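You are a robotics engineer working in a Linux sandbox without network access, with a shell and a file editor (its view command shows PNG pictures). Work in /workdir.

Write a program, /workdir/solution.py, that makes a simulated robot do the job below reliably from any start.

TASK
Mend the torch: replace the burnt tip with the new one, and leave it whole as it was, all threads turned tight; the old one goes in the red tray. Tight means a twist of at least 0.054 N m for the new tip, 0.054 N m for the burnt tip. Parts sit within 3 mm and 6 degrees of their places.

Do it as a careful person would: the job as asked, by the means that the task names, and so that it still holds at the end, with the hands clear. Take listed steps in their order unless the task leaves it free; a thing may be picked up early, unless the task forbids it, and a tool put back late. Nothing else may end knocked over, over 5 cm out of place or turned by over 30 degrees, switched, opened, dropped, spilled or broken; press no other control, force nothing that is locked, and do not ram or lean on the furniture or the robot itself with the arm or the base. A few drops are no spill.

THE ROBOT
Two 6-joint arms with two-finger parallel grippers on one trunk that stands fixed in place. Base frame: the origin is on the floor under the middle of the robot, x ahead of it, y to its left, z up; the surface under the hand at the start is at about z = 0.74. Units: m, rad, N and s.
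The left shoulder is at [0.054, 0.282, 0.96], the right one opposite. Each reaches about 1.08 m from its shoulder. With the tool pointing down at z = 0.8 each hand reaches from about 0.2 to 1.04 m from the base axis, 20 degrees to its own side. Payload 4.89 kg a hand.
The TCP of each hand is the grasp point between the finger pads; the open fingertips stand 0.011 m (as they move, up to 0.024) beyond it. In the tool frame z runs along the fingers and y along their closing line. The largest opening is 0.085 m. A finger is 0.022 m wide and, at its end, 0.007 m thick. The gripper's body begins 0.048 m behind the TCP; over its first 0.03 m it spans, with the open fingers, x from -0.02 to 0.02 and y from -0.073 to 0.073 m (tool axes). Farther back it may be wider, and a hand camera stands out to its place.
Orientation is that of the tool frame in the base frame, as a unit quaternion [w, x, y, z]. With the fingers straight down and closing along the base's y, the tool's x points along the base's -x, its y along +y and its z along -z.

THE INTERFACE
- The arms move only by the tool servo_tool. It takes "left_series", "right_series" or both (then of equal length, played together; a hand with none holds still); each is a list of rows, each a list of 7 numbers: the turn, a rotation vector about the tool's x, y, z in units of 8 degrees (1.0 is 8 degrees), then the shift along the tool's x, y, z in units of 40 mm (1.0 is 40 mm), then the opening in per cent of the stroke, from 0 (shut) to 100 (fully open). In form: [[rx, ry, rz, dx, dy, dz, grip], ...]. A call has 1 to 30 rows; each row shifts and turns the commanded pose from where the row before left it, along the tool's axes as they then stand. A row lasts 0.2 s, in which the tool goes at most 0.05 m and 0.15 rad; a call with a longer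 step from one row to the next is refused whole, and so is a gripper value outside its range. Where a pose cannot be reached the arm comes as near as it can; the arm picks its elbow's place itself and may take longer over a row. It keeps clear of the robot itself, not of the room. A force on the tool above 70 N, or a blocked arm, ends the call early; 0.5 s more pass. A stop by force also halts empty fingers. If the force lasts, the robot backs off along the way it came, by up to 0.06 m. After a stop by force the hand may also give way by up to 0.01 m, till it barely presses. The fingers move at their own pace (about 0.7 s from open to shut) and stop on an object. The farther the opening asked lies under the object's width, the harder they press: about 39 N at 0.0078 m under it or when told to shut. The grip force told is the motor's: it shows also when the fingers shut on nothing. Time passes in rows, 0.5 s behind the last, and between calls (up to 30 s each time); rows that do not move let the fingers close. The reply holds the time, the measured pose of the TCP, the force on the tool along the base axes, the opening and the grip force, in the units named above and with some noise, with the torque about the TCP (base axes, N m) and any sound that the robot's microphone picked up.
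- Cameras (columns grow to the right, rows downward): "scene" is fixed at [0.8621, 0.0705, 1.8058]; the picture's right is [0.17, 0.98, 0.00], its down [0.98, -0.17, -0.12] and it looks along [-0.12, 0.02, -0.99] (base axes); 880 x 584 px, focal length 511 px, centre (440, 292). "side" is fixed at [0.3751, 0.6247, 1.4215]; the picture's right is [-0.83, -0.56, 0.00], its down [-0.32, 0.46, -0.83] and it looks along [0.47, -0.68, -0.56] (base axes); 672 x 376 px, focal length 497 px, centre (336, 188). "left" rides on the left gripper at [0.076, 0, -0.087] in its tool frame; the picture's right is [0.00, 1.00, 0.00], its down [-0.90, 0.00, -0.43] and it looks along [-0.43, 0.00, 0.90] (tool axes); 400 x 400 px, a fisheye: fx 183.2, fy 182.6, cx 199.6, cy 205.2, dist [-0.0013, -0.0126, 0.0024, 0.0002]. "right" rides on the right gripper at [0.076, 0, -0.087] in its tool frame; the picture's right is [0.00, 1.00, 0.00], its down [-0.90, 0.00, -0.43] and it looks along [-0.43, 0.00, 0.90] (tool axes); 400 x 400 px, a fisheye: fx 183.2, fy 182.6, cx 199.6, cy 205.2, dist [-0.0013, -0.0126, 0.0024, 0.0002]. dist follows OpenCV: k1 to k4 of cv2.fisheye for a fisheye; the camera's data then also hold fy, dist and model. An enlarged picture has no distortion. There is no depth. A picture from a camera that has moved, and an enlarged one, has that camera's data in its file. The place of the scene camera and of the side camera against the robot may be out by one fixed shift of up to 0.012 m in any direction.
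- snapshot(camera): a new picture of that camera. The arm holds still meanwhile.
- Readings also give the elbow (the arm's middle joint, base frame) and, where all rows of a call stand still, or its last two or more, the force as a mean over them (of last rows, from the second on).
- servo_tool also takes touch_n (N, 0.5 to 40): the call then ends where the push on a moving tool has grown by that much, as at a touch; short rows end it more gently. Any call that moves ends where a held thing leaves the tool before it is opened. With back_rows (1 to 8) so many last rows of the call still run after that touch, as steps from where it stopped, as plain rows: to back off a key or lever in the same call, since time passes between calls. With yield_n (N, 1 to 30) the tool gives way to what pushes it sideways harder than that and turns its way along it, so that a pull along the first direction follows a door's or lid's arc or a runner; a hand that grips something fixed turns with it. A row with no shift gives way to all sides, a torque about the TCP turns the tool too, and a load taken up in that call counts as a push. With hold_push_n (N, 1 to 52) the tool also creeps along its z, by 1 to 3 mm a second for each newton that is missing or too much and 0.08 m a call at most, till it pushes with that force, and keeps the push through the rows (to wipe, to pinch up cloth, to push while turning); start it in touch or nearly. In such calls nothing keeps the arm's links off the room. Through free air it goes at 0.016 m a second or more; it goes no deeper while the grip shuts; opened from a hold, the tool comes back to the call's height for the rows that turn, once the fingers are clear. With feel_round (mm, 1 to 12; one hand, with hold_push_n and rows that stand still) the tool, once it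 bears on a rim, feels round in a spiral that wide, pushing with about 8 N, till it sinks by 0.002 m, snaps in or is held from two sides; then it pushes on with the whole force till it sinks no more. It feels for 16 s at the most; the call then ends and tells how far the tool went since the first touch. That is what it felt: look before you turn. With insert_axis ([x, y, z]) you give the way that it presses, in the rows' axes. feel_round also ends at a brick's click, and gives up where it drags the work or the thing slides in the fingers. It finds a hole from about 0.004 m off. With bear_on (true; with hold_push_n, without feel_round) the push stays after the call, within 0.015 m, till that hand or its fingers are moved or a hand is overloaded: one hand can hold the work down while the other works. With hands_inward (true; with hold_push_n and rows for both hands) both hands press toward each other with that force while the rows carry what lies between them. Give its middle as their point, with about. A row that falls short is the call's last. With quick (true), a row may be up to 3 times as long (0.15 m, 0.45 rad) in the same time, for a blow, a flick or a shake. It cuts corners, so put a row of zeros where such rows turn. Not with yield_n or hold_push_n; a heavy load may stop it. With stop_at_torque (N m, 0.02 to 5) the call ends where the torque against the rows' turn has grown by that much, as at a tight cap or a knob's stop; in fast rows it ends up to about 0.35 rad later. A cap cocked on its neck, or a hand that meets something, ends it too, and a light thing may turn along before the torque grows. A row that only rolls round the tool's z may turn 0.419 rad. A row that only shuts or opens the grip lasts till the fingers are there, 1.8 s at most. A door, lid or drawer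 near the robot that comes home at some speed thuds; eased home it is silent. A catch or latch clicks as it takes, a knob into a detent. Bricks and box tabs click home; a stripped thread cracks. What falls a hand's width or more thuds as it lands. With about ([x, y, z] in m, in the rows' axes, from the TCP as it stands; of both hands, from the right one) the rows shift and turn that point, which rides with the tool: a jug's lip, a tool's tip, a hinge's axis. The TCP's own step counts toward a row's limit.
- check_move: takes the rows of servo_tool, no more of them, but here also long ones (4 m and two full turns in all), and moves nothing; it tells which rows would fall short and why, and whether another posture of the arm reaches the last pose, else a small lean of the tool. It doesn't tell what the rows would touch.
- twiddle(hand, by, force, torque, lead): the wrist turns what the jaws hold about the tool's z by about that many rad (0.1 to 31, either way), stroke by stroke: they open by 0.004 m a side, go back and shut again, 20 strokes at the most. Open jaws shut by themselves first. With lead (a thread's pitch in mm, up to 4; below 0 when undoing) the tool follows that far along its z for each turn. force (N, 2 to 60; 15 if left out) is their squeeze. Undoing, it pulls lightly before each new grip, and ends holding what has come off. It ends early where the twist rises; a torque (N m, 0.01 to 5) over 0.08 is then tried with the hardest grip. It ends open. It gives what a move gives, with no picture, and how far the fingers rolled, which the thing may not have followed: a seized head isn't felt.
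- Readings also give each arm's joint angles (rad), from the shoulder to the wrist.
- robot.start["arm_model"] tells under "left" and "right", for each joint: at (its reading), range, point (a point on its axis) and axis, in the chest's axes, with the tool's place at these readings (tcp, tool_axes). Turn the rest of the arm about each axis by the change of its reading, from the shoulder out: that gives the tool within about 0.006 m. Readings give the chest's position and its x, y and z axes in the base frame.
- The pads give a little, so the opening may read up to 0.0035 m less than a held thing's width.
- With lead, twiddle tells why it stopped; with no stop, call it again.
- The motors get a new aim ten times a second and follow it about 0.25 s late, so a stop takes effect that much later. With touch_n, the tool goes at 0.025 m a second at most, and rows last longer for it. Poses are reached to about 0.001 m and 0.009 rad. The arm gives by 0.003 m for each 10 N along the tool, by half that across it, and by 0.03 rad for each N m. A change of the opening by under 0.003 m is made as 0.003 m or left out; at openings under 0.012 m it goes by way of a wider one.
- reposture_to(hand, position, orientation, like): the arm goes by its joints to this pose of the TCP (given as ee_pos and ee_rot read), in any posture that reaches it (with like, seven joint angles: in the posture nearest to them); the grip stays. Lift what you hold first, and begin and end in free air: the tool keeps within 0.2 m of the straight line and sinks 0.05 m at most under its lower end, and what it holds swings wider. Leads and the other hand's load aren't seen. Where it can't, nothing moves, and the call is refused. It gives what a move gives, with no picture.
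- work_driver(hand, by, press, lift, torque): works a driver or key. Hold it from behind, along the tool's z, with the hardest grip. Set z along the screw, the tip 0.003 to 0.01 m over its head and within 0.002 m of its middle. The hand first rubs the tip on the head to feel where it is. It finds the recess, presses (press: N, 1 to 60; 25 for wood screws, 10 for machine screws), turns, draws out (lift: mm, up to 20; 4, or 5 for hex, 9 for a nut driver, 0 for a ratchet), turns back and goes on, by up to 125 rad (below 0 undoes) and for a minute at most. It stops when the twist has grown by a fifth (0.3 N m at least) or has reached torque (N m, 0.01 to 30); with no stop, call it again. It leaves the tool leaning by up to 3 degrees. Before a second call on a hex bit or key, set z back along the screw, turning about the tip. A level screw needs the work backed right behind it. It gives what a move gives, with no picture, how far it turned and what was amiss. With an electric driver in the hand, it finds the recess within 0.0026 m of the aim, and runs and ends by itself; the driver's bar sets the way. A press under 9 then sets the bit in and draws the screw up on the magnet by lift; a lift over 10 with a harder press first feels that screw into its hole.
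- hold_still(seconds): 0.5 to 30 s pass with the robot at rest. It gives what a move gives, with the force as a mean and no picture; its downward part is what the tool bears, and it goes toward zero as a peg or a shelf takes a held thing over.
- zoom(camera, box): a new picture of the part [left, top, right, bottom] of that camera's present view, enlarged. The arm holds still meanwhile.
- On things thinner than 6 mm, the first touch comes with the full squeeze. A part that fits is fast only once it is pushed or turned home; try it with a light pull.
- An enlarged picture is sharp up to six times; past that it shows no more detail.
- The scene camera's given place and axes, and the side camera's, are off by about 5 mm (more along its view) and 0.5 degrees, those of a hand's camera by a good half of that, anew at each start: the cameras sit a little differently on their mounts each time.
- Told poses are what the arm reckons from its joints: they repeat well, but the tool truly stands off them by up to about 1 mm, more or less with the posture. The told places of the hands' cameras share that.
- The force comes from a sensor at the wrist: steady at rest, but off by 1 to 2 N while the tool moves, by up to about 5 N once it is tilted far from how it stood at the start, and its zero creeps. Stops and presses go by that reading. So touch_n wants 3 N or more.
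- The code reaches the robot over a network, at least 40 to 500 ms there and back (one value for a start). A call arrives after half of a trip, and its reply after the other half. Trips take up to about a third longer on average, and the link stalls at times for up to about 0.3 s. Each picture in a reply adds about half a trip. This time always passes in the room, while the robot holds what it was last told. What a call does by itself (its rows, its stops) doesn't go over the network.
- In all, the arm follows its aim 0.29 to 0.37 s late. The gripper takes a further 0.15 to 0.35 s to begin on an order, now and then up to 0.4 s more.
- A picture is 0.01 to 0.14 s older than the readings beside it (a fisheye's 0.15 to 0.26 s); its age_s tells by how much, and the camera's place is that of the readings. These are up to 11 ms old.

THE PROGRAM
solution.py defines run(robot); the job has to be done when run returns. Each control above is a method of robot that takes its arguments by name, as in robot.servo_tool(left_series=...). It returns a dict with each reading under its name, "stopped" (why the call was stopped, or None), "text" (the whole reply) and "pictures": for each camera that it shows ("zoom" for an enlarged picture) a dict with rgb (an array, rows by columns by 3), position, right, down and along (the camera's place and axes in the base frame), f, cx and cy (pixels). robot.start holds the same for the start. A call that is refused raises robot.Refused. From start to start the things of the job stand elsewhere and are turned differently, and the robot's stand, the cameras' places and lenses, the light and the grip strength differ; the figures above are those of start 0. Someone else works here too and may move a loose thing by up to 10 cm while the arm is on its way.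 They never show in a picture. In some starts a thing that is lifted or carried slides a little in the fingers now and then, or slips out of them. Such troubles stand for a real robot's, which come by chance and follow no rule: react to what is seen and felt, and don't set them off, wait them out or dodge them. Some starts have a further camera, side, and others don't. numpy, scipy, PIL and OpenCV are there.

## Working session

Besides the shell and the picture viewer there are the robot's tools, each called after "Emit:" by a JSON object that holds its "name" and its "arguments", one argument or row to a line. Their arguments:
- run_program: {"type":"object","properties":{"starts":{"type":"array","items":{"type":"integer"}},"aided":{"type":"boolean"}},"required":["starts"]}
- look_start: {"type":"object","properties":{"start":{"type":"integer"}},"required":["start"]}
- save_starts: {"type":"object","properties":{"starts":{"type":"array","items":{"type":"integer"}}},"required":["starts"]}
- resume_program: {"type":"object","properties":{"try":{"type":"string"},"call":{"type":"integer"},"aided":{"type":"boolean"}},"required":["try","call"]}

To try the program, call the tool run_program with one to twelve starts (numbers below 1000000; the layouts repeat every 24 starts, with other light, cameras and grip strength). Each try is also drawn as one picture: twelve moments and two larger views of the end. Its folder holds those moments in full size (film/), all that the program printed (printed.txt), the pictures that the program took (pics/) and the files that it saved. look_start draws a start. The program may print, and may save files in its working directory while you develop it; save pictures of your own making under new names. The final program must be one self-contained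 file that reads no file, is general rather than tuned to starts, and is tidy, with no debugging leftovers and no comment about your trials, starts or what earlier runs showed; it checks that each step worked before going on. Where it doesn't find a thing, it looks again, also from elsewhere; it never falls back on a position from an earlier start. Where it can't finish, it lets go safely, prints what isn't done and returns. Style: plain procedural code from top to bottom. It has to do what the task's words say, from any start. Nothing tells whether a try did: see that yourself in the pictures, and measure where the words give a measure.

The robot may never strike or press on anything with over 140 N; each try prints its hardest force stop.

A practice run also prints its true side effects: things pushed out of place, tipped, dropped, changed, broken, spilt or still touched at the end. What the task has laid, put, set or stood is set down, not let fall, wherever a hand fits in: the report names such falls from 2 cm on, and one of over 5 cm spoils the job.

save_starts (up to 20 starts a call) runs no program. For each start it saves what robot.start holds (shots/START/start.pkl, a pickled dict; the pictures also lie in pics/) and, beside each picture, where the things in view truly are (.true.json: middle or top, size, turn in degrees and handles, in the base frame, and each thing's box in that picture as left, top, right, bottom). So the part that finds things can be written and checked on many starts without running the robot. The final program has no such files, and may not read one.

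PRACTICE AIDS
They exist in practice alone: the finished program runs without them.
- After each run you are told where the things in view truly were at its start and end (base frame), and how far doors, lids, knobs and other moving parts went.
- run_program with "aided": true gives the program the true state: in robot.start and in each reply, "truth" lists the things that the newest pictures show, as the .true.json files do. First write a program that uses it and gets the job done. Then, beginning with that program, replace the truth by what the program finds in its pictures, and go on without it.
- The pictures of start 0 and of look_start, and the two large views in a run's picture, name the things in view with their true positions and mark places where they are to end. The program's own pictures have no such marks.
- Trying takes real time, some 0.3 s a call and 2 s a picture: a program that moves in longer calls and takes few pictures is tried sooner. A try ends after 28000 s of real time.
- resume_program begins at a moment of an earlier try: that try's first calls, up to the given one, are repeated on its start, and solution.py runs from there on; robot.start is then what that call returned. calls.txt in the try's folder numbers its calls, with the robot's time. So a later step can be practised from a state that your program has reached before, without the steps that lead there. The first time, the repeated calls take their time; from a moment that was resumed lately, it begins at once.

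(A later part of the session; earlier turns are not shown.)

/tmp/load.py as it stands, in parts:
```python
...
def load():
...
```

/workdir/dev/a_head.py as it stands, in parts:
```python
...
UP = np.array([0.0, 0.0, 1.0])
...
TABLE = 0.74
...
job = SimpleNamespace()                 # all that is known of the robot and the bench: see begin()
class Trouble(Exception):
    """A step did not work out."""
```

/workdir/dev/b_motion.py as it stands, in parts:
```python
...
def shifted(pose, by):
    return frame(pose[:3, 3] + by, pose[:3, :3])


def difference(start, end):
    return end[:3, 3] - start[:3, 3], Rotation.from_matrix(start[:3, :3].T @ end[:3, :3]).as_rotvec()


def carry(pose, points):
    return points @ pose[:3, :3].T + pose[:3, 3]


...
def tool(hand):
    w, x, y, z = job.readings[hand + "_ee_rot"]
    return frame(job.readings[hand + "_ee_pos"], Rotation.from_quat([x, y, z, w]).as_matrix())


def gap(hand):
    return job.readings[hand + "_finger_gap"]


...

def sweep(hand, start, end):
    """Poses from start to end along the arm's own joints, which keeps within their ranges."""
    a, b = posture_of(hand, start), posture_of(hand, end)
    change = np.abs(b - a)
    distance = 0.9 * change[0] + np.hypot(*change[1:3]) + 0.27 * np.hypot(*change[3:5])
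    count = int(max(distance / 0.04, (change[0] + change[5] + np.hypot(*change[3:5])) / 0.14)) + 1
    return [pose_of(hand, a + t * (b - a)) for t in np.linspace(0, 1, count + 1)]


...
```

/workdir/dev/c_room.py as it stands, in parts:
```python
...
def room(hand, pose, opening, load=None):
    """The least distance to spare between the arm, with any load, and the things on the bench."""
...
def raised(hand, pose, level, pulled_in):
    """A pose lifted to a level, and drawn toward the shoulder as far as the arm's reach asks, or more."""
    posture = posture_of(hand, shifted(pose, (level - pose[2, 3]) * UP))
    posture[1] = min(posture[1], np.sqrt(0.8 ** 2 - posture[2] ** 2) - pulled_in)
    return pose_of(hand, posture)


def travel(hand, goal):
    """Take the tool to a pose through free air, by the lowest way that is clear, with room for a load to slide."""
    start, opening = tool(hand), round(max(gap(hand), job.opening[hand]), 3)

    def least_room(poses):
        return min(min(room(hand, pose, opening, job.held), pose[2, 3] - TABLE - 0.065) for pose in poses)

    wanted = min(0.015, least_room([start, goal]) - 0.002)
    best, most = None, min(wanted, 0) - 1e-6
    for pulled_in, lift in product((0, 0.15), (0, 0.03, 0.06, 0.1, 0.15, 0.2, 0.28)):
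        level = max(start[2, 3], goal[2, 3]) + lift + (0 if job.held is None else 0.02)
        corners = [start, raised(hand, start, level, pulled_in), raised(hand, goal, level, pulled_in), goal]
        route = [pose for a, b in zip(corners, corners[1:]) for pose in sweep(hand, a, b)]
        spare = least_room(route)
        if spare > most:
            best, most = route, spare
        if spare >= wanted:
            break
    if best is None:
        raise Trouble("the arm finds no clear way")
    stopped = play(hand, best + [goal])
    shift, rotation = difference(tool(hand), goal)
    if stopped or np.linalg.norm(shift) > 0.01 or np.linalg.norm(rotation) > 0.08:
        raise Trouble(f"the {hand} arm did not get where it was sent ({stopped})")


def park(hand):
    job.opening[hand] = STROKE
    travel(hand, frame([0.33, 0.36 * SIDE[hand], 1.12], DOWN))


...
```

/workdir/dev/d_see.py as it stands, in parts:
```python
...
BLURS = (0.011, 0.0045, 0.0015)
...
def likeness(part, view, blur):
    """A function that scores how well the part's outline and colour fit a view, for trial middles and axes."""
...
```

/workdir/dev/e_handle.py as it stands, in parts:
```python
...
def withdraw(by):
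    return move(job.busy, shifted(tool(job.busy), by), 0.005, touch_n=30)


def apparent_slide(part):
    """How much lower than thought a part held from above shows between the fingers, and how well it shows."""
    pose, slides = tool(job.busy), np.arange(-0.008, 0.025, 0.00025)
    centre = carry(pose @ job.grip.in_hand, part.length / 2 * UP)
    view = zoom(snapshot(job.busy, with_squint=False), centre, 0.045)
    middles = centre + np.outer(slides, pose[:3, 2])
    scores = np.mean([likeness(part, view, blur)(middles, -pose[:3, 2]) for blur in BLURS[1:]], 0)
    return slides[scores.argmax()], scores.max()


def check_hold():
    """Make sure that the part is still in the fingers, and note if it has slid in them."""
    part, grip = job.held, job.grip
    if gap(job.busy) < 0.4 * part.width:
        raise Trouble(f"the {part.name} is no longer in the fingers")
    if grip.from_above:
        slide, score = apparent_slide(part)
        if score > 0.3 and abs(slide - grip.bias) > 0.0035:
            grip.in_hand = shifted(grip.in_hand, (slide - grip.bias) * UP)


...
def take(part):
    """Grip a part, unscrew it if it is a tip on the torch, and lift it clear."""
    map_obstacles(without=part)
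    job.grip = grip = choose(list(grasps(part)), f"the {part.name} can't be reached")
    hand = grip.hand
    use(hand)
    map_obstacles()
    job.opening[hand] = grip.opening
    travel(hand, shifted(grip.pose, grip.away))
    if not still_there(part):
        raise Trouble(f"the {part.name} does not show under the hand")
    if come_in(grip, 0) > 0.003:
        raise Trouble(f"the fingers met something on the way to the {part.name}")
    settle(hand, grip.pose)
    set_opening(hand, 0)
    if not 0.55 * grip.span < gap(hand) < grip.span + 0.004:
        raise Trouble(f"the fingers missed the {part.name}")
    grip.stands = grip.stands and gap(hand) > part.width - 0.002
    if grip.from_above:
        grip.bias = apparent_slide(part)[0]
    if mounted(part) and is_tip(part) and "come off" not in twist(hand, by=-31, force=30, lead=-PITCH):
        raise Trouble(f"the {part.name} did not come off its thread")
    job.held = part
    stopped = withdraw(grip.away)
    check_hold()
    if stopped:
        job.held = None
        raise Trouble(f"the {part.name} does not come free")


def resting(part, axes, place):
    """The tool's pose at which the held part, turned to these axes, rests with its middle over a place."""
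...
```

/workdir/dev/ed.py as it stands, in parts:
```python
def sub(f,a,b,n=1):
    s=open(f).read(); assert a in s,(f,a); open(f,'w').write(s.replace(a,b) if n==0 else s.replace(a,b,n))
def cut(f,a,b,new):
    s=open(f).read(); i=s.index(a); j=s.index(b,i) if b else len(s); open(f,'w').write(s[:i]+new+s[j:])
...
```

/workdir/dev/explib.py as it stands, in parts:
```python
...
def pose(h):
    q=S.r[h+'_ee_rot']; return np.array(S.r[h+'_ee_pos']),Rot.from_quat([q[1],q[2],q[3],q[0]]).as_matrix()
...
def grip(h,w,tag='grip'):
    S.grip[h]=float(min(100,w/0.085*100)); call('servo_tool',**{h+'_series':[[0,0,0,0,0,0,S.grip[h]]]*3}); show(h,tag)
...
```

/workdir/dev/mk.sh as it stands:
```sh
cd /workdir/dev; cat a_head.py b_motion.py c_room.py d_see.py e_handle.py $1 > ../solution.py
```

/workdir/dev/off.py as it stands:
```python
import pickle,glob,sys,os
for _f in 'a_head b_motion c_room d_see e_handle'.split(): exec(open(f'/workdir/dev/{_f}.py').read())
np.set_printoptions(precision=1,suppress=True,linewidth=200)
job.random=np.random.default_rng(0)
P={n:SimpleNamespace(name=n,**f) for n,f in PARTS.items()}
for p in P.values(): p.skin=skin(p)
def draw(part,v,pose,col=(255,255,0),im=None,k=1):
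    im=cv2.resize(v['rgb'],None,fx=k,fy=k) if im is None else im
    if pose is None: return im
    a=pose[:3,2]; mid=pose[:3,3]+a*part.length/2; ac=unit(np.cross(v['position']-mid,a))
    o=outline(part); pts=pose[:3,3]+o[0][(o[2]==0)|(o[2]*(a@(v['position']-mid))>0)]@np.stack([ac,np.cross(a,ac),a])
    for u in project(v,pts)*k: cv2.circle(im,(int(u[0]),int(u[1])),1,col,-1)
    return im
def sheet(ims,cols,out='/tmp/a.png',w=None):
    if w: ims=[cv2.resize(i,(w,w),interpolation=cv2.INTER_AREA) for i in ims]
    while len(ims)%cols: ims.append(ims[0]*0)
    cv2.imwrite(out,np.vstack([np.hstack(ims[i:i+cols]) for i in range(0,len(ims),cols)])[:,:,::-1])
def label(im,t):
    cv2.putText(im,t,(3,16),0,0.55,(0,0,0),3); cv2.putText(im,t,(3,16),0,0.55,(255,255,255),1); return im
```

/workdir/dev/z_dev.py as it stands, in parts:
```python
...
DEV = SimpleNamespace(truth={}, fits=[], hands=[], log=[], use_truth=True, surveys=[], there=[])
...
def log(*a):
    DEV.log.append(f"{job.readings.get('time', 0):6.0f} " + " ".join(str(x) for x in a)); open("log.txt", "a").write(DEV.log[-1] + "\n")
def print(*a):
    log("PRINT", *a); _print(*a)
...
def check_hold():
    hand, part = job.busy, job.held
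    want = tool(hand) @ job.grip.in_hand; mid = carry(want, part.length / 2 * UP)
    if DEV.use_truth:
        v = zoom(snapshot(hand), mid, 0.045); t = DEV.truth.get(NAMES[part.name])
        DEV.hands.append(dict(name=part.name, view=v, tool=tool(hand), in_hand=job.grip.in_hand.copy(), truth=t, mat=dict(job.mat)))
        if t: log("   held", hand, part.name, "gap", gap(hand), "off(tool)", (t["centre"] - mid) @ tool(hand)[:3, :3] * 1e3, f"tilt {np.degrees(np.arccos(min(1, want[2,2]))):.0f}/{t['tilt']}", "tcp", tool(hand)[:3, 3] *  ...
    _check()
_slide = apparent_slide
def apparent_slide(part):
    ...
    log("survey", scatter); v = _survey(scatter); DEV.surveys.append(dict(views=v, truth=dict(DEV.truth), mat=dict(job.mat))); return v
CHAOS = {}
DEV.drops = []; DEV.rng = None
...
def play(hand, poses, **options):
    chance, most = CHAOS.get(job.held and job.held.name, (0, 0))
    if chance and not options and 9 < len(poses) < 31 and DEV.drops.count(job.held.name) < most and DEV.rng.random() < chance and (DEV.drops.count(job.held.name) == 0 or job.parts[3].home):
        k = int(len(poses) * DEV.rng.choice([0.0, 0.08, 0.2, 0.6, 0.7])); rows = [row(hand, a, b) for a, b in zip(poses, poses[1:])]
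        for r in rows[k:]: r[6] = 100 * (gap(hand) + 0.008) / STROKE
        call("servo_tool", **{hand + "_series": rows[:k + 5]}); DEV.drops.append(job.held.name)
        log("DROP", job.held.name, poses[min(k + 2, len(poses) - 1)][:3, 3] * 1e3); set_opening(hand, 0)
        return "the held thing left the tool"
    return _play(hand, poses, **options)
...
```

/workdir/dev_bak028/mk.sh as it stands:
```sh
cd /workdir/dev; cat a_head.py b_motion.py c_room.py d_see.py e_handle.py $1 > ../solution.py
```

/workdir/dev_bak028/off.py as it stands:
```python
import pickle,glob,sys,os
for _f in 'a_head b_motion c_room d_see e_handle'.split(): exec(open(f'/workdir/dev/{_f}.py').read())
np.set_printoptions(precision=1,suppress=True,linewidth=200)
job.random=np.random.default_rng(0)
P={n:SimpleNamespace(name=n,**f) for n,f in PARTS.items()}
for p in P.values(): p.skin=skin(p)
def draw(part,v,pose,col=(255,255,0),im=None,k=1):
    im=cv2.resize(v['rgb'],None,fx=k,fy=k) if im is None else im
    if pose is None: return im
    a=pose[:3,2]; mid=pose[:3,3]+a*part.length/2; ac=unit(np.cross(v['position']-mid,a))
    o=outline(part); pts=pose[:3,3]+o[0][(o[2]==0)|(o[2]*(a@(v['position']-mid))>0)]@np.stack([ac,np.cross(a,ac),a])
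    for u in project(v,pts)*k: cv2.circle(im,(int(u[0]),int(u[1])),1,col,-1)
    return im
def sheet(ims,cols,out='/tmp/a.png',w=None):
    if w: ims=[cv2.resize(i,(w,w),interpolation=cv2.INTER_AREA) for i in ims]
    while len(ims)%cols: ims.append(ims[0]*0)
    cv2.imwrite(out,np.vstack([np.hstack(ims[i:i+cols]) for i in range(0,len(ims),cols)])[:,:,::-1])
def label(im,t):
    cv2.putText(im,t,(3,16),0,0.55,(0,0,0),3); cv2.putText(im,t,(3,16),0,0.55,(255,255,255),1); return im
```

```bash
cd /workdir; cat > /tmp/e.py <<'E'
exec(open('/workdir/dev/ed.py').read())
sub(B,'''def sweep(hand, start, end):''','''def sweep(hand, start, end, step):''')
sub(B,'''    count = int(max(distance / 0.04, (change[0] + change[5] + np.hypot(*change[3:5])) / 0.14)) + 1''',
'''    count = int(max(distance, (change[0] + change[5] + np.hypot(*change[3:5])) / 3.5) / step) + 1''')
cut(C,'def travel(hand, goal):','def park(hand):','''def travel(hand, goal):
    """Take the tool to a pose through free air: up, across and down by the lowest way with room, slowly where tight."""
    start, opening = tool(hand), round(max(gap(hand), job.opening[hand]), 3)

    def least_room(poses):
        return min(0.02, *(min(room(hand, pose, opening, job.held), pose[2, 3] - TABLE - 0.06) for pose in poses))

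    wanted = np.array([least_room([start]), 0.02, least_room([goal])])
    route, least = None, np.inf
    for pulled_in, lift in product((0, 0.15), (0, 0.03, 0.06, 0.1, 0.15, 0.2, 0.28)):
        level = max(start[2, 3], goal[2, 3]) + lift + (0 if job.held is None else 0.02)
        corners = [start, raised(hand, start, level, pulled_in), raised(hand, goal, level, pulled_in), goal]
        legs = list(zip(corners, corners[1:]))
        spare = np.array([least_room(sweep(hand, *leg, 0.01)) for leg in legs])
        lack = np.maximum(wanted - spare, 0).sum()
        if (spare > np.minimum(wanted - 0.002, 0)).all() and lack < least - 0.001:
            steps = np.where(spare > 0.012, 0.04, 0.015)
            route, least = [pose for leg, step in zip(legs, steps) for pose in sweep(hand, *leg, step)], lack
        if least < 0.002:
            break
    if route is None:
        raise Trouble("the arm finds no clear way")
    stopped = play(hand, route + [goal])
    shift, rotation = difference(tool(hand), goal)
    if stopped or np.linalg.norm(shift) > 0.01 or np.linalg.norm(rotation) > 0.08:
        raise Trouble(f"the {hand} arm did not get where it was sent ({stopped})")


''')
sub(E,'''np.arange(-0.008, 0.025, 0.00025)''','''np.arange(-0.008, 0.55 * part.length, 0.00025)''')
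sub(E,'''    """Make sure that the part is still in the fingers, and note if it has slid in them."""''',
'''    """Make sure that the part is still in the fingers. Notes and tells how far it has newly slid in them."""''')
sub(E,'''    if grip.from_above:
        slide, score = apparent_slide(part)
        if score > 0.3 and abs(slide - grip.bias) > 0.0035:
            grip.in_hand = shifted(grip.in_hand, (slide - grip.bias) * UP)
''','''    slide, score = apparent_slide(part) if grip.from_above else (0, 0)
    if score < 0.3 or abs(slide - grip.bias) < 0.0035:
        return 0
    grip.in_hand = shifted(grip.in_hand, (slide - grip.bias) * UP)
    return slide - grip.bias
''')
sub(E,'''    stopped = withdraw(grip.away)
    check_hold()
    if stopped:
        job.held = None
        raise Trouble(f"the {part.name} does not come free")
''','''    stopped = withdraw(grip.away)
    slide = check_hold()
    if stopped:
        job.held = None
        raise Trouble(f"the {part.name} does not come free")
    if slide > 0:
        withdraw(slide * UP)
''')
sub(Z,'''    _check()
''','''    return _check()
''')
E
python3 /tmp/e.py; cat dev/ed.py; grep -n "def travel" -A32 dev/c_room.py; grep -n "sweep(" dev/[a-e]_*.py
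cat > /tmp/t.py <<'E'
exec(open('/workdir/dev/off.py').read())
for run in sorted(glob.glob('/workdir/runs/028_start*')):
    D=pickle.load(open(run+'/dev.pkl','rb')); out=[]
    for h in D['hands']:
        part=P[h['name']]; job.mat=h['mat']; pose=h['tool']
        if abs(h['in_hand'][2,2]+1)>1e-3 or not h['truth']: continue
        slides=np.arange(-0.008,0.55*part.length,0.00025); centre=carry(pose@h['in_hand'],part.length/2*UP)
        m=centre+np.outer(slides,pose[:3,2]); sc=np.mean([likeness(part,h['view'],b)(m,-pose[:3,2]) for b in BLURS[1:]],0)
        true=(np.array(h['truth']['centre'])-centre)@pose[:3,2]
        if abs(true)>0.005 or abs(slides[sc.argmax()]-true)>0.0035 or sc.max()<0.45: out.append(f"{h['name'][:5]} {true*1e3:.0f}/{slides[sc.argmax()]*1e3:.0f} {sc.max():.2f}")
    print(run[-7:],out)
E
python3 /tmp/t.py
```

```text
def sub(f,a,b,n=1):
    s=open(f).read(); assert a in s,(f,a); open(f,'w').write(s.replace(a,b) if n==0 else s.replace(a,b,n))
def cut(f,a,b,new):
    s=open(f).read(); i=s.index(a); j=s.index(b,i) if b else len(s); open(f,'w').write(s[:i]+new+s[j:])
A,B,C,D,E,Z=['/workdir/dev/'+n+'.py' for n in 'a_head b_motion c_room d_see e_handle z_dev'.split()]
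136:def travel(hand, goal):
137-    """Take the tool to a pose through free air: up, across and down by the lowest way with room, slowly where tight."""
138-    start, opening = tool(hand), round(max(gap(hand), job.opening[hand]), 3)
139-
140-    def least_room(poses):
141-        return min(0.02, *(min(room(hand, pose, opening, job.held), pose[2, 3] - TABLE - 0.06) for pose in poses))
142-
143-    wanted = np.array([least_room([start]), 0.02, least_room([goal])])
144-    route, least = None, np.inf
145-    for pulled_in, lift in product((0, 0.15), (0, 0.03, 0.06, 0.1, 0.15, 0.2, 0.28)):
146-        level = max(start[2, 3], goal[2, 3]) + lift + (0 if job.held is None else 0.02)
147-        corners = [start, raised(hand, start, level, pulled_in), raised(hand, goal, level, pulled_in), goal]
148-        legs = list(zip(corners, corners[1:]))
149-        spare = np.array([least_room(sweep(hand, *leg, 0.01)) for leg in legs])
150-        lack = np.maximum(wanted - spare, 0).sum()
151-        if (spare > np.minimum(wanted - 0.002, 0)).all() and lack < least - 0.001:
152-            steps = np.where(spare > 0.012, 0.04, 0.015)
153-            route, least = [pose for leg, step in zip(legs, steps) for pose in sweep(hand, *leg, step)], lack
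154-        if least < 0.002:
155-            break
156-    if route is None:
157-        raise Trouble("the arm finds no clear way")
158-    stopped = play(hand, route + [goal])
159-    shift, rotation = difference(tool(hand), goal)
160-    if stopped or np.linalg.norm(shift) > 0.01 or np.linalg.norm(rotation) > 0.08:
161-        raise Trouble(f"the {hand} arm did not get where it was sent ({stopped})")
162-
163-
164-def park(hand):
165-    job.opening[hand] = STROKE
166-    travel(hand, frame([0.33, 0.36 * SIDE[hand], 1.12], DOWN))
167-
168-
dev/b_motion.py:116:def sweep(hand, start, end, step):
dev/c_room.py:149:        spare = np.array([least_room(sweep(hand, *leg, 0.01)) for leg in legs])
dev/c_room.py:153:            route, least = [pose for leg, step in zip(legs, steps) for pose in sweep(hand, *leg, step)], lack
start28 ['shrou 21/21 0.58']
start29 []
start30 ['burnt -0/1 0.36', 'burnt -1/0 0.42']
start31 []
start32 []
start33 ['burnt 1/2 0.45']
start34 ['shrou -0/-0 0.34']
start35 ['shrou 32/31 0.51', 'shrou 33/31 0.41', 'shrou 32/31 0.46', 'shrou 32/32 0.46', 'shrou 10/8 0.53']
start36 ['burnt -0/1 0.44']
start37 []
```

```bash
cd /workdir; cat > /tmp/e.py <<'E'
exec(open('/workdir/dev/ed.py').read())
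sub(C,'''        if (spare > np.minimum(wanted - 0.002, 0)).all() and lack < least - 0.001:''',
'''        if spare[1] > 0 and spare[2] > min(wanted[2], 0) - 0.002 and lack < least - 0.001:''')
sub(C,'''    """Take the tool to a pose through free air: up, across and down by the lowest way with room, slowly where tight."""''',
'''    """Take the tool to a pose through free air: up, across and down, as low as there is room, slowly where tight."""''')
sub(Z,'''CHAOS = {}''','''_sweep = sweep
_travel = travel
def travel(hand, goal):
    t0 = time.process_time(); DEV.route = None
    try:
        return _travel(hand, goal)
    finally:
        if DEV.route:
            opening = round(max(gap(hand), job.opening[hand]), 3); r = [room(hand, p, opening, job.held) for p in DEV.route]
            if min(r) < 0.008 or time.process_time() - t0 > 4: log(f"   travel rows {len(r)} room ends {r[0] * 1e3:.0f} {r[-1] * 1e3:.0f} least {min(r) * 1e3:.1f} cpu {time.process_time() - t0:.1f}")
CHAOS = {}''')
sub(Z,'''    chance, most = CHAOS''','''    DEV.route = poses
    chance, most = CHAOS''')
E
python3 /tmp/e.py; sh dev/mk.sh z_dev.py; python3 -c "import ast;ast.parse(open('/workdir/solution.py').read())"
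```

```text
(no output)
```

Emit:
{"name": "run_program", "arguments": {
  "starts": [28,29,35,4],
  "aided": true
}}

```text
start 28: the program ran to its end; ended at 1068 s after 447 calls; force stops 0; side effects: none; picture: runs/031_start28/film.png
truly, at the start (base frame, m): gas diffuser middle [0.585, 0.07, 0.87], turned -90.0 degrees; new tip middle [0.583, 0.091, 0.746], turned 22.0 degrees; torch shroud middle [0.585, 0.07, 0.87], turned -90.0 degrees; burnt tip middle [0.585, 0.07, 0.879], turned -90.0 degrees; red tray top [0.47, 0.214, 0.744], turned 91.0 degrees; upright square tube middle [0.695, 0.395, 0.785], turned -90.0 degrees; round bush middle [0.635, 0.31, 0.759], turned -90.0 degrees; round bush middle [0.575, 0.31, 0.759], turned -90.0 degrees; hexagon boss middle [0.695, 0.31, 0.764], turned -90.0 degrees; square end piece middle [0.595, 0.395, 0.75], turned -90.0 degrees; leaflet middle [0.863, -0.036, 0.873], turned -93.0 degrees
truly, at the end (base frame, m): gas diffuser middle [0.585, 0.07, 0.87], turned -83.0 degrees; new tip middle [0.585, 0.07, 0.879], turned 133.0 degrees; torch shroud middle [0.585, 0.069, 0.87], turned -83.0 degrees; burnt tip middle [0.458, 0.22, 0.75], turned -121.0 degrees; red tray top [0.47, 0.214, 0.744], turned 91.0 degrees; red tray middle [0.47, 0.214, 0.755], turned 91.0 degrees; round bush middle [0.575, 0.31, 0.759], turned -90.0 degrees
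Trying again: the new tip is no longer in the fingers
The torch is mended.

start 29: the program ran to its end; ended at 1152 s after 397 calls; force stops 0; side effects: none; picture: runs/031_start29/film.png
truly, at the start (base frame, m): new tip middle [0.736, -0.065, 0.75], turned 140.0 degrees; torch shroud middle [0.785, 0.02, 0.87], turned -90.0 degrees; red tray top [0.813, 0.158, 0.744], turned 93.0 degrees; round bush middle [0.775, 0.26, 0.759], turned -90.0 degrees; square end piece middle [0.795, 0.345, 0.75], turned -90.0 degrees; round bush middle [0.835, 0.26, 0.759], turned -90.0 degrees; red tray middle [0.813, 0.158, 0.755], turned 93.0 degrees; upright square tube middle [0.895, 0.345, 0.785], turned -90.0 degrees
truly, at the end (base frame, m): gas diffuser middle [0.784, 0.02, 0.87], turned -89.0 degrees; new tip middle [0.785, 0.02, 0.879], turned -180.0 degrees; torch shroud middle [0.785, 0.02, 0.87], turned -90.0 degrees; burnt tip middle [0.804, 0.163, 0.75], turned 52.0 degrees; red tray top [0.813, 0.158, 0.744], turned 92.0 degrees
Trying again: the fingers missed the new tip
The torch is mended.

start 35: the program ran to its end; ended at 1121 s after 391 calls; force stops 0; side effects: none; picture: runs/031_start35/film.png
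truly, at the start (base frame, m): new tip middle [0.759, -0.07, 0.746], turned 94.0 degrees; torch shroud middle [0.835, -0.03, 0.87], turned -90.0 degrees; red tray top [0.895, 0.09, 0.744], turned -90.0 degrees
truly, at the end (base frame, m): gas diffuser middle [0.835, -0.03, 0.87], turned -103.0 degrees; new tip middle [0.835, -0.03, 0.879], turned 150.0 degrees; torch shroud middle [0.835, -0.03, 0.87], turned -90.0 degrees; burnt tip middle [0.887, 0.097, 0.75], turned 149.0 degrees; red tray top [0.895, 0.09, 0.744], turned -90.0 degrees
The torch is mended.

start 4: the program ran to its end; ended at 1506 s after 552 calls; force stops 0; side effects: none; picture: runs/031_start4/film.png
truly, at the start (base frame, m): new tip middle [0.583, 0.091, 0.746], turned 22.0 degrees; torch shroud middle [0.585, 0.07, 0.87], turned -90.0 degrees; burnt tip middle [0.585, 0.07, 0.879], turned -90.0 degrees; red tray top [0.47, 0.214, 0.744], turned 91.0 degrees; upright square tube middle [0.695, 0.395, 0.785], turned -90.0 degrees; hexagon boss middle [0.695, 0.31, 0.764], turned -90.0 degrees; square end piece middle [0.595, 0.395, 0.75], turned -90.0 degrees; round bush middle [0.635, 0.31, 0.759], turned -90.0 degrees; slotted foot plate middle [0.655, 0.565, 0.758], turned -90.0 degrees; round bush middle [0.575, 0.31, 0.759], turned -90.0 degrees; leaflet middle [0.934, 0.565, 0.873], turned -90.0 degrees
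truly, at the end (base frame, m): gas diffuser middle [0.585, 0.07, 0.87], turned -76.0 degrees; new tip middle [0.585, 0.07, 0.879], turned 28.0 degrees; torch shroud middle [0.585, 0.07, 0.87], turned 13.0 degrees; burnt tip middle [0.445, 0.226, 0.75], turned 160.0 degrees; red tray top [0.47, 0.214, 0.744], turned 91.0 degrees; red tray middle [0.47, 0.214, 0.755], turned 91.0 degrees; round bush middle [0.575, 0.31, 0.759], turned -90.0 degrees
Trying again: the left arm did not get where it was sent (stopped in row 6 (left hand): the held thing left the tool; the commanded pose is now the measured one)
Trying again: the shroud is no longer in the fingers
The torch is mended.
```

```bash
cd /workdir; for s in 28 29 35; do echo == $s; grep -h "travel\|PRINT\|BAD\|stop: servo\|grip \|end cpu" runs/031_start$s/log.txt | cut -c1-170; done; echo; cut -c1-180 runs/031_start4/log.txt | grep -v "slide"
```

```text
== 28
   119    FIT BAD
   135    travel rows 31 room ends 16 8 least 7.4 cpu 1.0
   135    grip left span 0.012 open 0.028 stands True room 5.7 away [32.7 12.9 35.5] axis in hand [ 71.1   0.  -70.3] cpu 0
   168    stop: servo_tool stopped in row 10 (left hand): the held thing left the tool; the commanded pose is now the measured one z 0.7957 gap 0.0
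   168 PRINT Trying again: the new tip is no longer in the fingers
   177    travel rows 23 room ends 11 4 least 3.8 cpu 0.6
   190    travel rows 41 room ends 4 4 least 0.4 cpu 3.4
   190    FIT BAD
   205    travel rows 41 room ends 3 8 least 0.1 cpu 3.0
   221    travel rows 60 room ends 8 6 least 5.5 cpu 2.2
   221    grip left span 0.012 open 0.039 stands False room 13.4 away [22.7 31.5 31.5] axis in hand [-64.5  -0.  -76.4] cpu 13
   250    travel rows 49 room ends 5 26 least 5.3 cpu 1.5
   294    grip left span 0.012 open 0.028 stands True room 25.8 away [ 0.  0. 50.] axis in hand [-71.1  -0.  -70.3] cpu 0
   369    grip left span 0.027 open 0.043 stands True room 8.9 away [ 0.  0. 80.] axis in hand [  -0.   -0. -100.] cpu 0
   438    grip left span 0.02 open 0.036 stands True room 8.8 away [ 0.  0. 80.] axis in hand [   0.    0. -100.] cpu 0
   524    grip left span 0.012 open 0.028 stands True room 9.3 away [ 0.  0. 80.] axis in hand [  -0.    0. -100.] cpu 0
   742    grip left span 0.012 open 0.028 stands True room 16.4 away [ 0.  0. 80.] axis in hand [  -0.   -0. -100.] cpu 0
   785    stop: servo_tool stopped in row 5 (left hand): it sank and bears again, or is held from two sides; the commanded pose is now the measured one z 0.8969 gap 0.014
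   923    grip left span 0.02 open 0.036 stands True room 30.0 away [ 0.  0. 80.] axis in hand [  -0.   -0. -100.] cpu 0
   969    stop: servo_tool stopped in row 5 (left hand): it sank and bears again, or is held from two sides; the commanded pose is now the measured one z 0.8832 gap 0.019
   998    grip left span 0.027 open 0.043 stands True room 30.0 away [ 0.  0. 80.] axis in hand [  -0.   -0. -100.] cpu 0
  1041    stop: servo_tool stopped in row 5 (left hand): it sank and bears again, or is held from two sides; the commanded pose is now the measured one z 0.8775 gap 0.026
  1058 PRINT The torch is mended.
  1068 end cpu 140
== 29
   137    grip left span 0.012 open 0.036 stands False room 4.1 away [ 0.  0. 50.] axis in hand [-83.3  -0.   55.3] cpu 16
   180    stop: servo_tool stopped in row 3 (left hand): the held thing left the tool; the commanded pose is now the measured one z 0.7655 gap 0.0
   180 PRINT Trying again: the fingers missed the new tip
   200    grip left span 0.044 open 0.06 stands False room 4.7 away [ 0.  0. 50.] axis in hand [ -8.1  99.  -11.2] cpu 33
   291    grip left span 0.012 open 0.028 stands True room 30.0 away [ 0.  0. 50.] axis in hand [-71.1  -0.  -70.3] cpu 0
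   378    grip left span 0.027 open 0.043 stands True room 8.3 away [ 0.  0. 80.] axis in hand [  -0.   -0. -100.] cpu 0
   467    grip left span 0.02 open 0.036 stands True room 8.5 away [ 0.  0. 80.] axis in hand [  -0.   -0. -100.] cpu 0
   562    grip left span 0.012 open 0.028 stands True room 9.0 away [ 0.  0. 80.] axis in hand [   0.    0. -100.] cpu 0
   809    grip left span 0.012 open 0.028 stands True room 30.0 away [ 0.  0. 80.] axis in hand [   0.   -0. -100.] cpu 0
   854    stop: servo_tool stopped in row 5 (left hand): it sank and bears again, or is held from two sides; the commanded pose is now the measured one z 0.8969 gap 0.012
   992    grip left span 0.02 open 0.036 stands True room 30.0 away [ 0.  0. 80.] axis in hand [  -0.   -0. -100.] cpu 0
  1040    stop: servo_tool stopped in row 5 (left hand): it sank and bears again, or is held from two sides; the commanded pose is now the measured one z 0.8828 gap 0.019
  1073    grip left span 0.027 open 0.043 stands True room 30.0 away [ 0.  0. 80.] axis in hand [  -0.   -0. -100.] cpu 0
  1120    stop: servo_tool stopped in row 5 (left hand): it sank and bears again, or is held from two sides; the commanded pose is now the measured one z 0.8768 gap 0.026
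  1140 PRINT The torch is mended.
  1152 end cpu 160
== 35
   148    grip right span 0.044 open 0.06 stands False room 21.1 away [ 0.  0. 50.] axis in hand [  -0. -100.   -0.] cpu 3
   221    grip right span 0.012 open 0.028 stands True room 30.0 away [ 0.  0. 50.] axis in hand [-71.1  -0.  -70.3] cpu 0
   314    grip right span 0.027 open 0.043 stands True room 8.4 away [ 0.  0. 80.] axis in hand [   0.    0. -100.] cpu 0
   403    grip right span 0.02 open 0.036 stands True room 8.6 away [ 0.  0. 80.] axis in hand [  -0.   -0. -100.] cpu 0
   508    grip right span 0.012 open 0.028 stands True room 8.9 away [ 0.  0. 80.] axis in hand [  -0.   -0. -100.] cpu 0
   758    grip right span 0.012 open 0.028 stands True room 30.0 away [ 0.  0. 80.] axis in hand [   0.    0. -100.] cpu 0
   806    stop: servo_tool stopped in row 5 (right hand): it sank and bears again, or is held from two sides; the commanded pose is now the measured one z 0.8974 gap 0.01
   946    grip right span 0.02 open 0.036 stands True room 30.0 away [ 0.  0. 80.] axis in hand [  -0.   -0. -100.] cpu 0
  1002    stop: servo_tool stopped in row 5 (right hand): it sank and bears again, or is held from two sides; the commanded pose is now the measured one z 0.8822 gap 0.01
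  1038    grip right span 0.027 open 0.043 stands True room 30.0 away [ 0.  0. 80.] axis in hand [  -0.   -0. -100.] cpu 0
  1086    stop: servo_tool stopped in row 5 (right hand): it sank and bears again, or is held from two sides; the commanded pose is now the measured one z 0.8768 gap 0.02
  1108 PRINT The torch is mended.
  1121 end cpu 109

    29 survey 0
   119 head True left moved [-0.  -2.1] mount [-0.4 -0.2 -3. ] + [-1.  -0.  -0.5] err [-0.  -0.1]
   135 fit new tip 0.26 err [  9.  -23.4 139.4] yaw -0/22.0 tilt 0/90 at [583.  91. 746.]
   135    FIT BAD
   152    travel rows 31 room ends 15 6 least 6.1 cpu 1.0
   152 fit new tip 0.98 err [0.1 0.4 0.5] yaw 21/22.0 tilt 90/90 at [583.  91. 746.]
   152 take new tip
   152    grip left span 0.012 open 0.028 stands True room 4.9 away [32.8 12.5 35.5] axis in hand [ 71.1   0.  -70.3] cpu 0
   170    travel rows 52 room ends 7 10 least 6.6 cpu 1.7
   170    there new tip 1.10
   190    held left new tip gap 0.014 off(tool) [0.3 0.2 0.2] tilt 90/90 tcp [622.9 106.7 802.6]
   190 put_aside new tip
   208    held left new tip gap 0.014 off(tool) [ 0.7 -0.   0.5] tilt 0/0 tcp [670.5 167.4 820.3]
   216    held left new tip gap 0.014 off(tool) [ 0.1 -0.5  0.8] tilt 0/1 tcp [670.1 167.4 770. ]
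   237 fit new tip 0.97 err [ 0.7 -0.7  0. ] yaw -0/60.0 tilt 0/0 at [659. 150. 762.]
   252 fit shroud 1.14 err [ 0.2 -0.  -0.6] yaw -0/-90.0 tilt 0/0 at [585.  70. 870.]
   252 take shroud
   252    grip left span 0.027 open 0.043 stands True room 8.9 away [ 0.  0. 80.] axis in hand [  -0.   -0. -100.] cpu 0
   260    there shroud 1.12
   283    held left shroud gap 0.0267 off(tool) [-0.   0.  -0.4] tilt 0/0 tcp [585.   70.  957.1]
   283    there diffuser 1.09
   283 put_aside shroud
   293    held left shroud gap 0.0267 off(tool) [0.1 0.7 0. ] tilt 0/0 tcp [450.3  29.9 832.5]
   302    held left shroud gap 0.0267 off(tool) [ 0.3  0.2 -0.4] tilt 0/0 tcp [450.8  29.7 782.1]
   322 fit shroud 1.11 err [ 0.1 -0.3  0.5] yaw 180/-90.0 tilt 0/0 at [451.  30. 774.]
   341 fit diffuser 1.06 err [-0.  -0.3 -0.1] yaw 180/-90.0 tilt 0/0 at [585.  70. 870.]
   341 take diffuser
   341    grip left span 0.02 open 0.036 stands True room 9.1 away [ 0.  0. 80.] axis in hand [   0.    0. -100.] cpu 0
   348    there diffuser 1.19
   367    held left diffuser gap 0.0196 off(tool) [-0.1 -0.  -0.4] tilt 0/0 tcp [585.   69.9 962.6]
   367 put_aside diffuser
   377    held left diffuser gap 0.0196 off(tool) [-0.9 -0.1  0. ] tilt 0/0 tcp [451.4 -90.7 821. ]
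   385    held left diffuser gap 0.0196 off(tool) [-0.8  0.4 -0.1] tilt 0/0 tcp [449.9 -89.9 769.9]
   404 fit diffuser 0.94 err [-0.4 -0.4  0. ] yaw -0/-120.0 tilt 0/0 at [451. -89. 757.]
   421 fit burnt tip 1.03 err [ 0.3 -0.5  0.4] yaw -0/-90.0 tilt 0/0 at [585.  70. 879.]
   439 tray moved [3. 0.] err [ 1. -1.]
   439 discard burnt tip
   439 take burnt tip
   439    grip left span 0.012 open 0.028 stands True room 9.0 away [ 0.  0. 80.] axis in hand [  -0.    0. -100.] cpu 0
   450    there burnt tip 1.15
   584    stop: twiddle it has come off its thread and is still held z 0.9027 gap 0.014
   588    held left burnt tip gap 0.014 off(tool) [-0.1  0.   0.4] tilt 1/0 tcp [585.1  71.1 982.4]
   607 tray moved [-3.  0.] err [-2. -1.]
   618    held left burnt tip gap 0.0125 off(tool) [ 0.  -0.1 -0.2] tilt 28/29 tcp [471.  218.9 826.3]
   631    held left burnt tip gap 0.0125 off(tool) [ 0.2  0.1 -0.3] tilt 29/29 tcp [471.1 217.6 776.1]
   652 fit burnt tip 0.93 err [ 0.3 -1.  -0.1] yaw -111/160.0 tilt 90/90 at [445. 226. 750.]
   667 tray moved [3. 0.] err [ 1. -1.]
   682 fit new tip 0.93 err [ 0.4 -0.9  0. ] yaw -0/60.0 tilt 0/0 at [659. 150. 762.]
   682 install new tip
   682 take new tip
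   682    grip left span 0.012 open 0.028 stands True room 20.0 away [ 0.  0. 80.] axis in hand [  -0.   -0. -100.] cpu 0
   688    there new tip 0.99
   705    held left new tip gap 0.014 off(tool) [0.6 0.5 0.1] tilt 0/0 tcp [658.9 149.2 855.1]
   712    held left new tip gap 0.0125 off(tool) [ 0.1  0.1 -0.5] tilt 0/0 tcp [585.   69.9 977.5]
   730    stop: servo_tool stopped in row 5 (left hand): it sank and bears again, or is held from two sides; the commanded pose is now the measured one z 0.897 gap 0.0125
   730    held left new tip gap 0.0125 off(tool) [0.2 0.3 0. ] tilt 1/0 tcp [584.7  69.7 897. ]
   844    stop: twiddle the twist at the wrist rose to the torque asked for z 0.892 gap 0.0192
   861 fit new tip 1.01 err [ 0.2 -0.2  0.1] yaw 0/28.0 tilt 0/0 at [585.  70. 879.]
   875 fit diffuser 1.01 err [-0.2 -0.8  0. ] yaw 180/-120.0 tilt 0/0 at [451. -89. 757.]
   875 install diffuser
   875 take diffuser
   875    grip left span 0.02 open 0.036 stands True room 30.0 away [ 0.  0. 80.] axis in hand [   0.   -0. -100.] cpu 0
   883    there diffuser 1.13
   898    held left diffuser gap 0.0196 off(tool) [ 0.3  0.3 -0.4] tilt 0/0 tcp [450.2 -89.4 849.6]
   906    held left diffuser gap 0.0192 off(tool) [ 0.7 -0.2 -1.1] tilt 0/1 tcp [583.6  70.2 962.9]
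   923    stop: servo_tool stopped in row 5 (left hand): it sank and bears again, or is held from two sides; the commanded pose is now the measured one z 0.8822 gap 0.0192
   923    held left diffuser gap 0.0192 off(tool) [-0.   0.  -0.8] tilt 0/1 tcp [584.9  70.  882.2]
   942 fit diffuser 1.06 err [-0.2 -0.2 -0.3] yaw 180/-76.0 tilt 0/0 at [585.  70. 870.]
   959 fit shroud 1.11 err [-0.1 -0.4  0.5] yaw 180/-90.0 tilt 0/0 at [451.  30. 774.]
   959 install shroud
   959 take shroud
   959    grip left span 0.027 open 0.043 stands True room 30.0 away [ 0.  0. 80.] axis in hand [  -0.   -0. -100.] cpu 0
   969    there shroud 1.05
   984    held left shroud gap 0.0267 off(tool) [-0.3 -0.3  0.4] tilt 0/0 tcp [451.1  29.4 861.9]
   989    stop: servo_tool stopped in row 6 (left hand): the held thing left the tool; the commanded pose is now the measured one z 0.9777 gap 0.0
   989 PRINT Trying again: the left arm did not get where it was sent (stopped in row 6 (left hand): the held thing left the tool; the commanded pose is now the measured one)
  1005 fit shroud 0.37 err [ 27.7 -61.6   2.7] yaw 117/-162.0 tilt 85/90 at [426. 106. 754.]
  1005    FIT BAD
  1022 fit shroud 0.43 err [153.7 -48.2 114.7] yaw 180/-162.0 tilt 0/90 at [426. 106. 754.]
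  1022    FIT BAD
  1037 fit shroud 0.30 err [160.8 -36.3 101.5] yaw 0/-162.0 tilt 0/90 at [426. 106. 754.]
  1037    FIT BAD
  1037 survey 0
  1116 fit shroud 1.00 err [ 0.  -0.2 -0.5] yaw 109/-162.0 tilt 90/90 at [426. 106. 754.]
  1116 install shroud
  1116 take shroud
  1116    grip left span 0.027 open 0.043 stands False room 16.8 away [ 0.  0. 50.] axis in hand [100.   0.   0.] cpu 0
  1129    there shroud 0.84
  1146    stop: servo_tool stopped in row 11 (left hand): the held thing left the tool; the commanded pose is now the measured one z 0.8167 gap 0.0
  1146    held left shroud gap 0.0 off(tool) [-35.   80.6  49.4] tilt 90/90 tcp [426.  104.5 816.7]
  1146 PRINT Trying again: the shroud is no longer in the fingers
  1161 fit shroud 0.24 err [-92.   -0.6  23.8] yaw 180/-151.0 tilt 0/90 at [521. 104. 754.]
  1161    FIT BAD
  1178 fit shroud 0.43 err [ 59.3 -47.  113.3] yaw -0/-151.0 tilt 0/90 at [521. 104. 754.]
  1178    FIT BAD
  1193 fit shroud 0.28 err [ 65.5 -40.7 143.6] yaw -0/-151.0 tilt 0/90 at [521. 104. 754.]
  1193    FIT BAD
  1193 survey 0
  1278    travel rows 37 room ends 30 5 least 4.8 cpu 1.8
  1278 fit shroud 0.86 err [ 0.8 -0.4 -0.5] yaw 119/-151.0 tilt 90/90 at [521. 104. 754.]
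  1278 install shroud
  1278 take shroud
  1278    grip left span 0.027 open 0.046 stands False room 16.6 away [ 0.  0. 50.] axis in hand [ 96.1   0.  -27.6] cpu 1
  1295    travel rows 35 room ends 4 24 least 4.3 cpu 1.9
  1295    there shroud 0.90
  1315    held left shroud gap 0.0267 off(tool) [-1.3  0.1  1.3] tilt 89/90 tcp [523.9  99.6 820. ]
  1315 put_aside shroud
  1325    held left shroud gap 0.0267 off(tool) [-0.9  0.6  0.9] tilt 90/91 tcp [662.2 145.8 819.8]
  1336    held left shroud gap 0.0267 off(tool) [-1.3  0.1  0.7] tilt 90/91 tcp [662.5 146.3 770.5]
  1354 fit shroud 0.98 err [ 0.2 -0.9 -0.5] yaw 120/-150.0 tilt 90/90 at [657. 147. 754.]
  1354 install shroud
  1354 take shroud
  1354    grip left span 0.027 open 0.043 stands True room 27.7 away [ 0.  0. 50.] axis in hand [-71.1  -0.  -70.3] cpu 0
  1367    there shroud 1.03
  1379    held left shroud gap 0.0265 off(tool) [-0.1  0.3  0.1] tilt 90/90 tcp [654.  151.9 817.6]
  1379 put_aside shroud
  1398    held left shroud gap 0.0265 off(tool) [-0.8  0.1  0.3] tilt 0/1 tcp [673.1 186.7 832.4]
  1409    held left shroud gap 0.0265 off(tool) [-1.3  0.4  0.6] tilt 0/1 tcp [672.4 187.2 781.2]
  1429 fit shroud 1.13 err [ 0.3 -0.3  0.5] yaw 180/12.0 tilt 0/0 at [659. 180. 774.]
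  1429 install shroud
  1429 take shroud
  1429    grip left span 0.027 open 0.043 stands True room 30.0 away [ 0.  0. 80.] axis in hand [   0.   -0. -100.] cpu 0
  1438    there shroud 1.07
  1455    held left shroud gap 0.0265 off(tool) [ 0.   0.5 -0.6] tilt 0/0 tcp [659.7 179.5 861.9]
  1461    held left shroud gap 0.0265 off(tool) [ 0.5  0.5 -0.2] tilt 0/0 tcp [585.2  69.3 957.3]
  1474    stop: servo_tool stopped in row 5 (left hand): it sank and bears again, or is held from two sides; the commanded pose is now the measured one z 0.877 gap 0.0265
  1474    held left shroud gap 0.0265 off(tool) [ 0.3  0.2 -0.5] tilt 0/0 tcp [585.2  69.6 877. ]
  1494 fit shroud 1.19 err [ 0.5 -0.2 -0.6] yaw 180/13.0 tilt 0/0 at [585.  70. 870.]
  1494 PRINT The torch is mended.
  1506 end cpu 170
```

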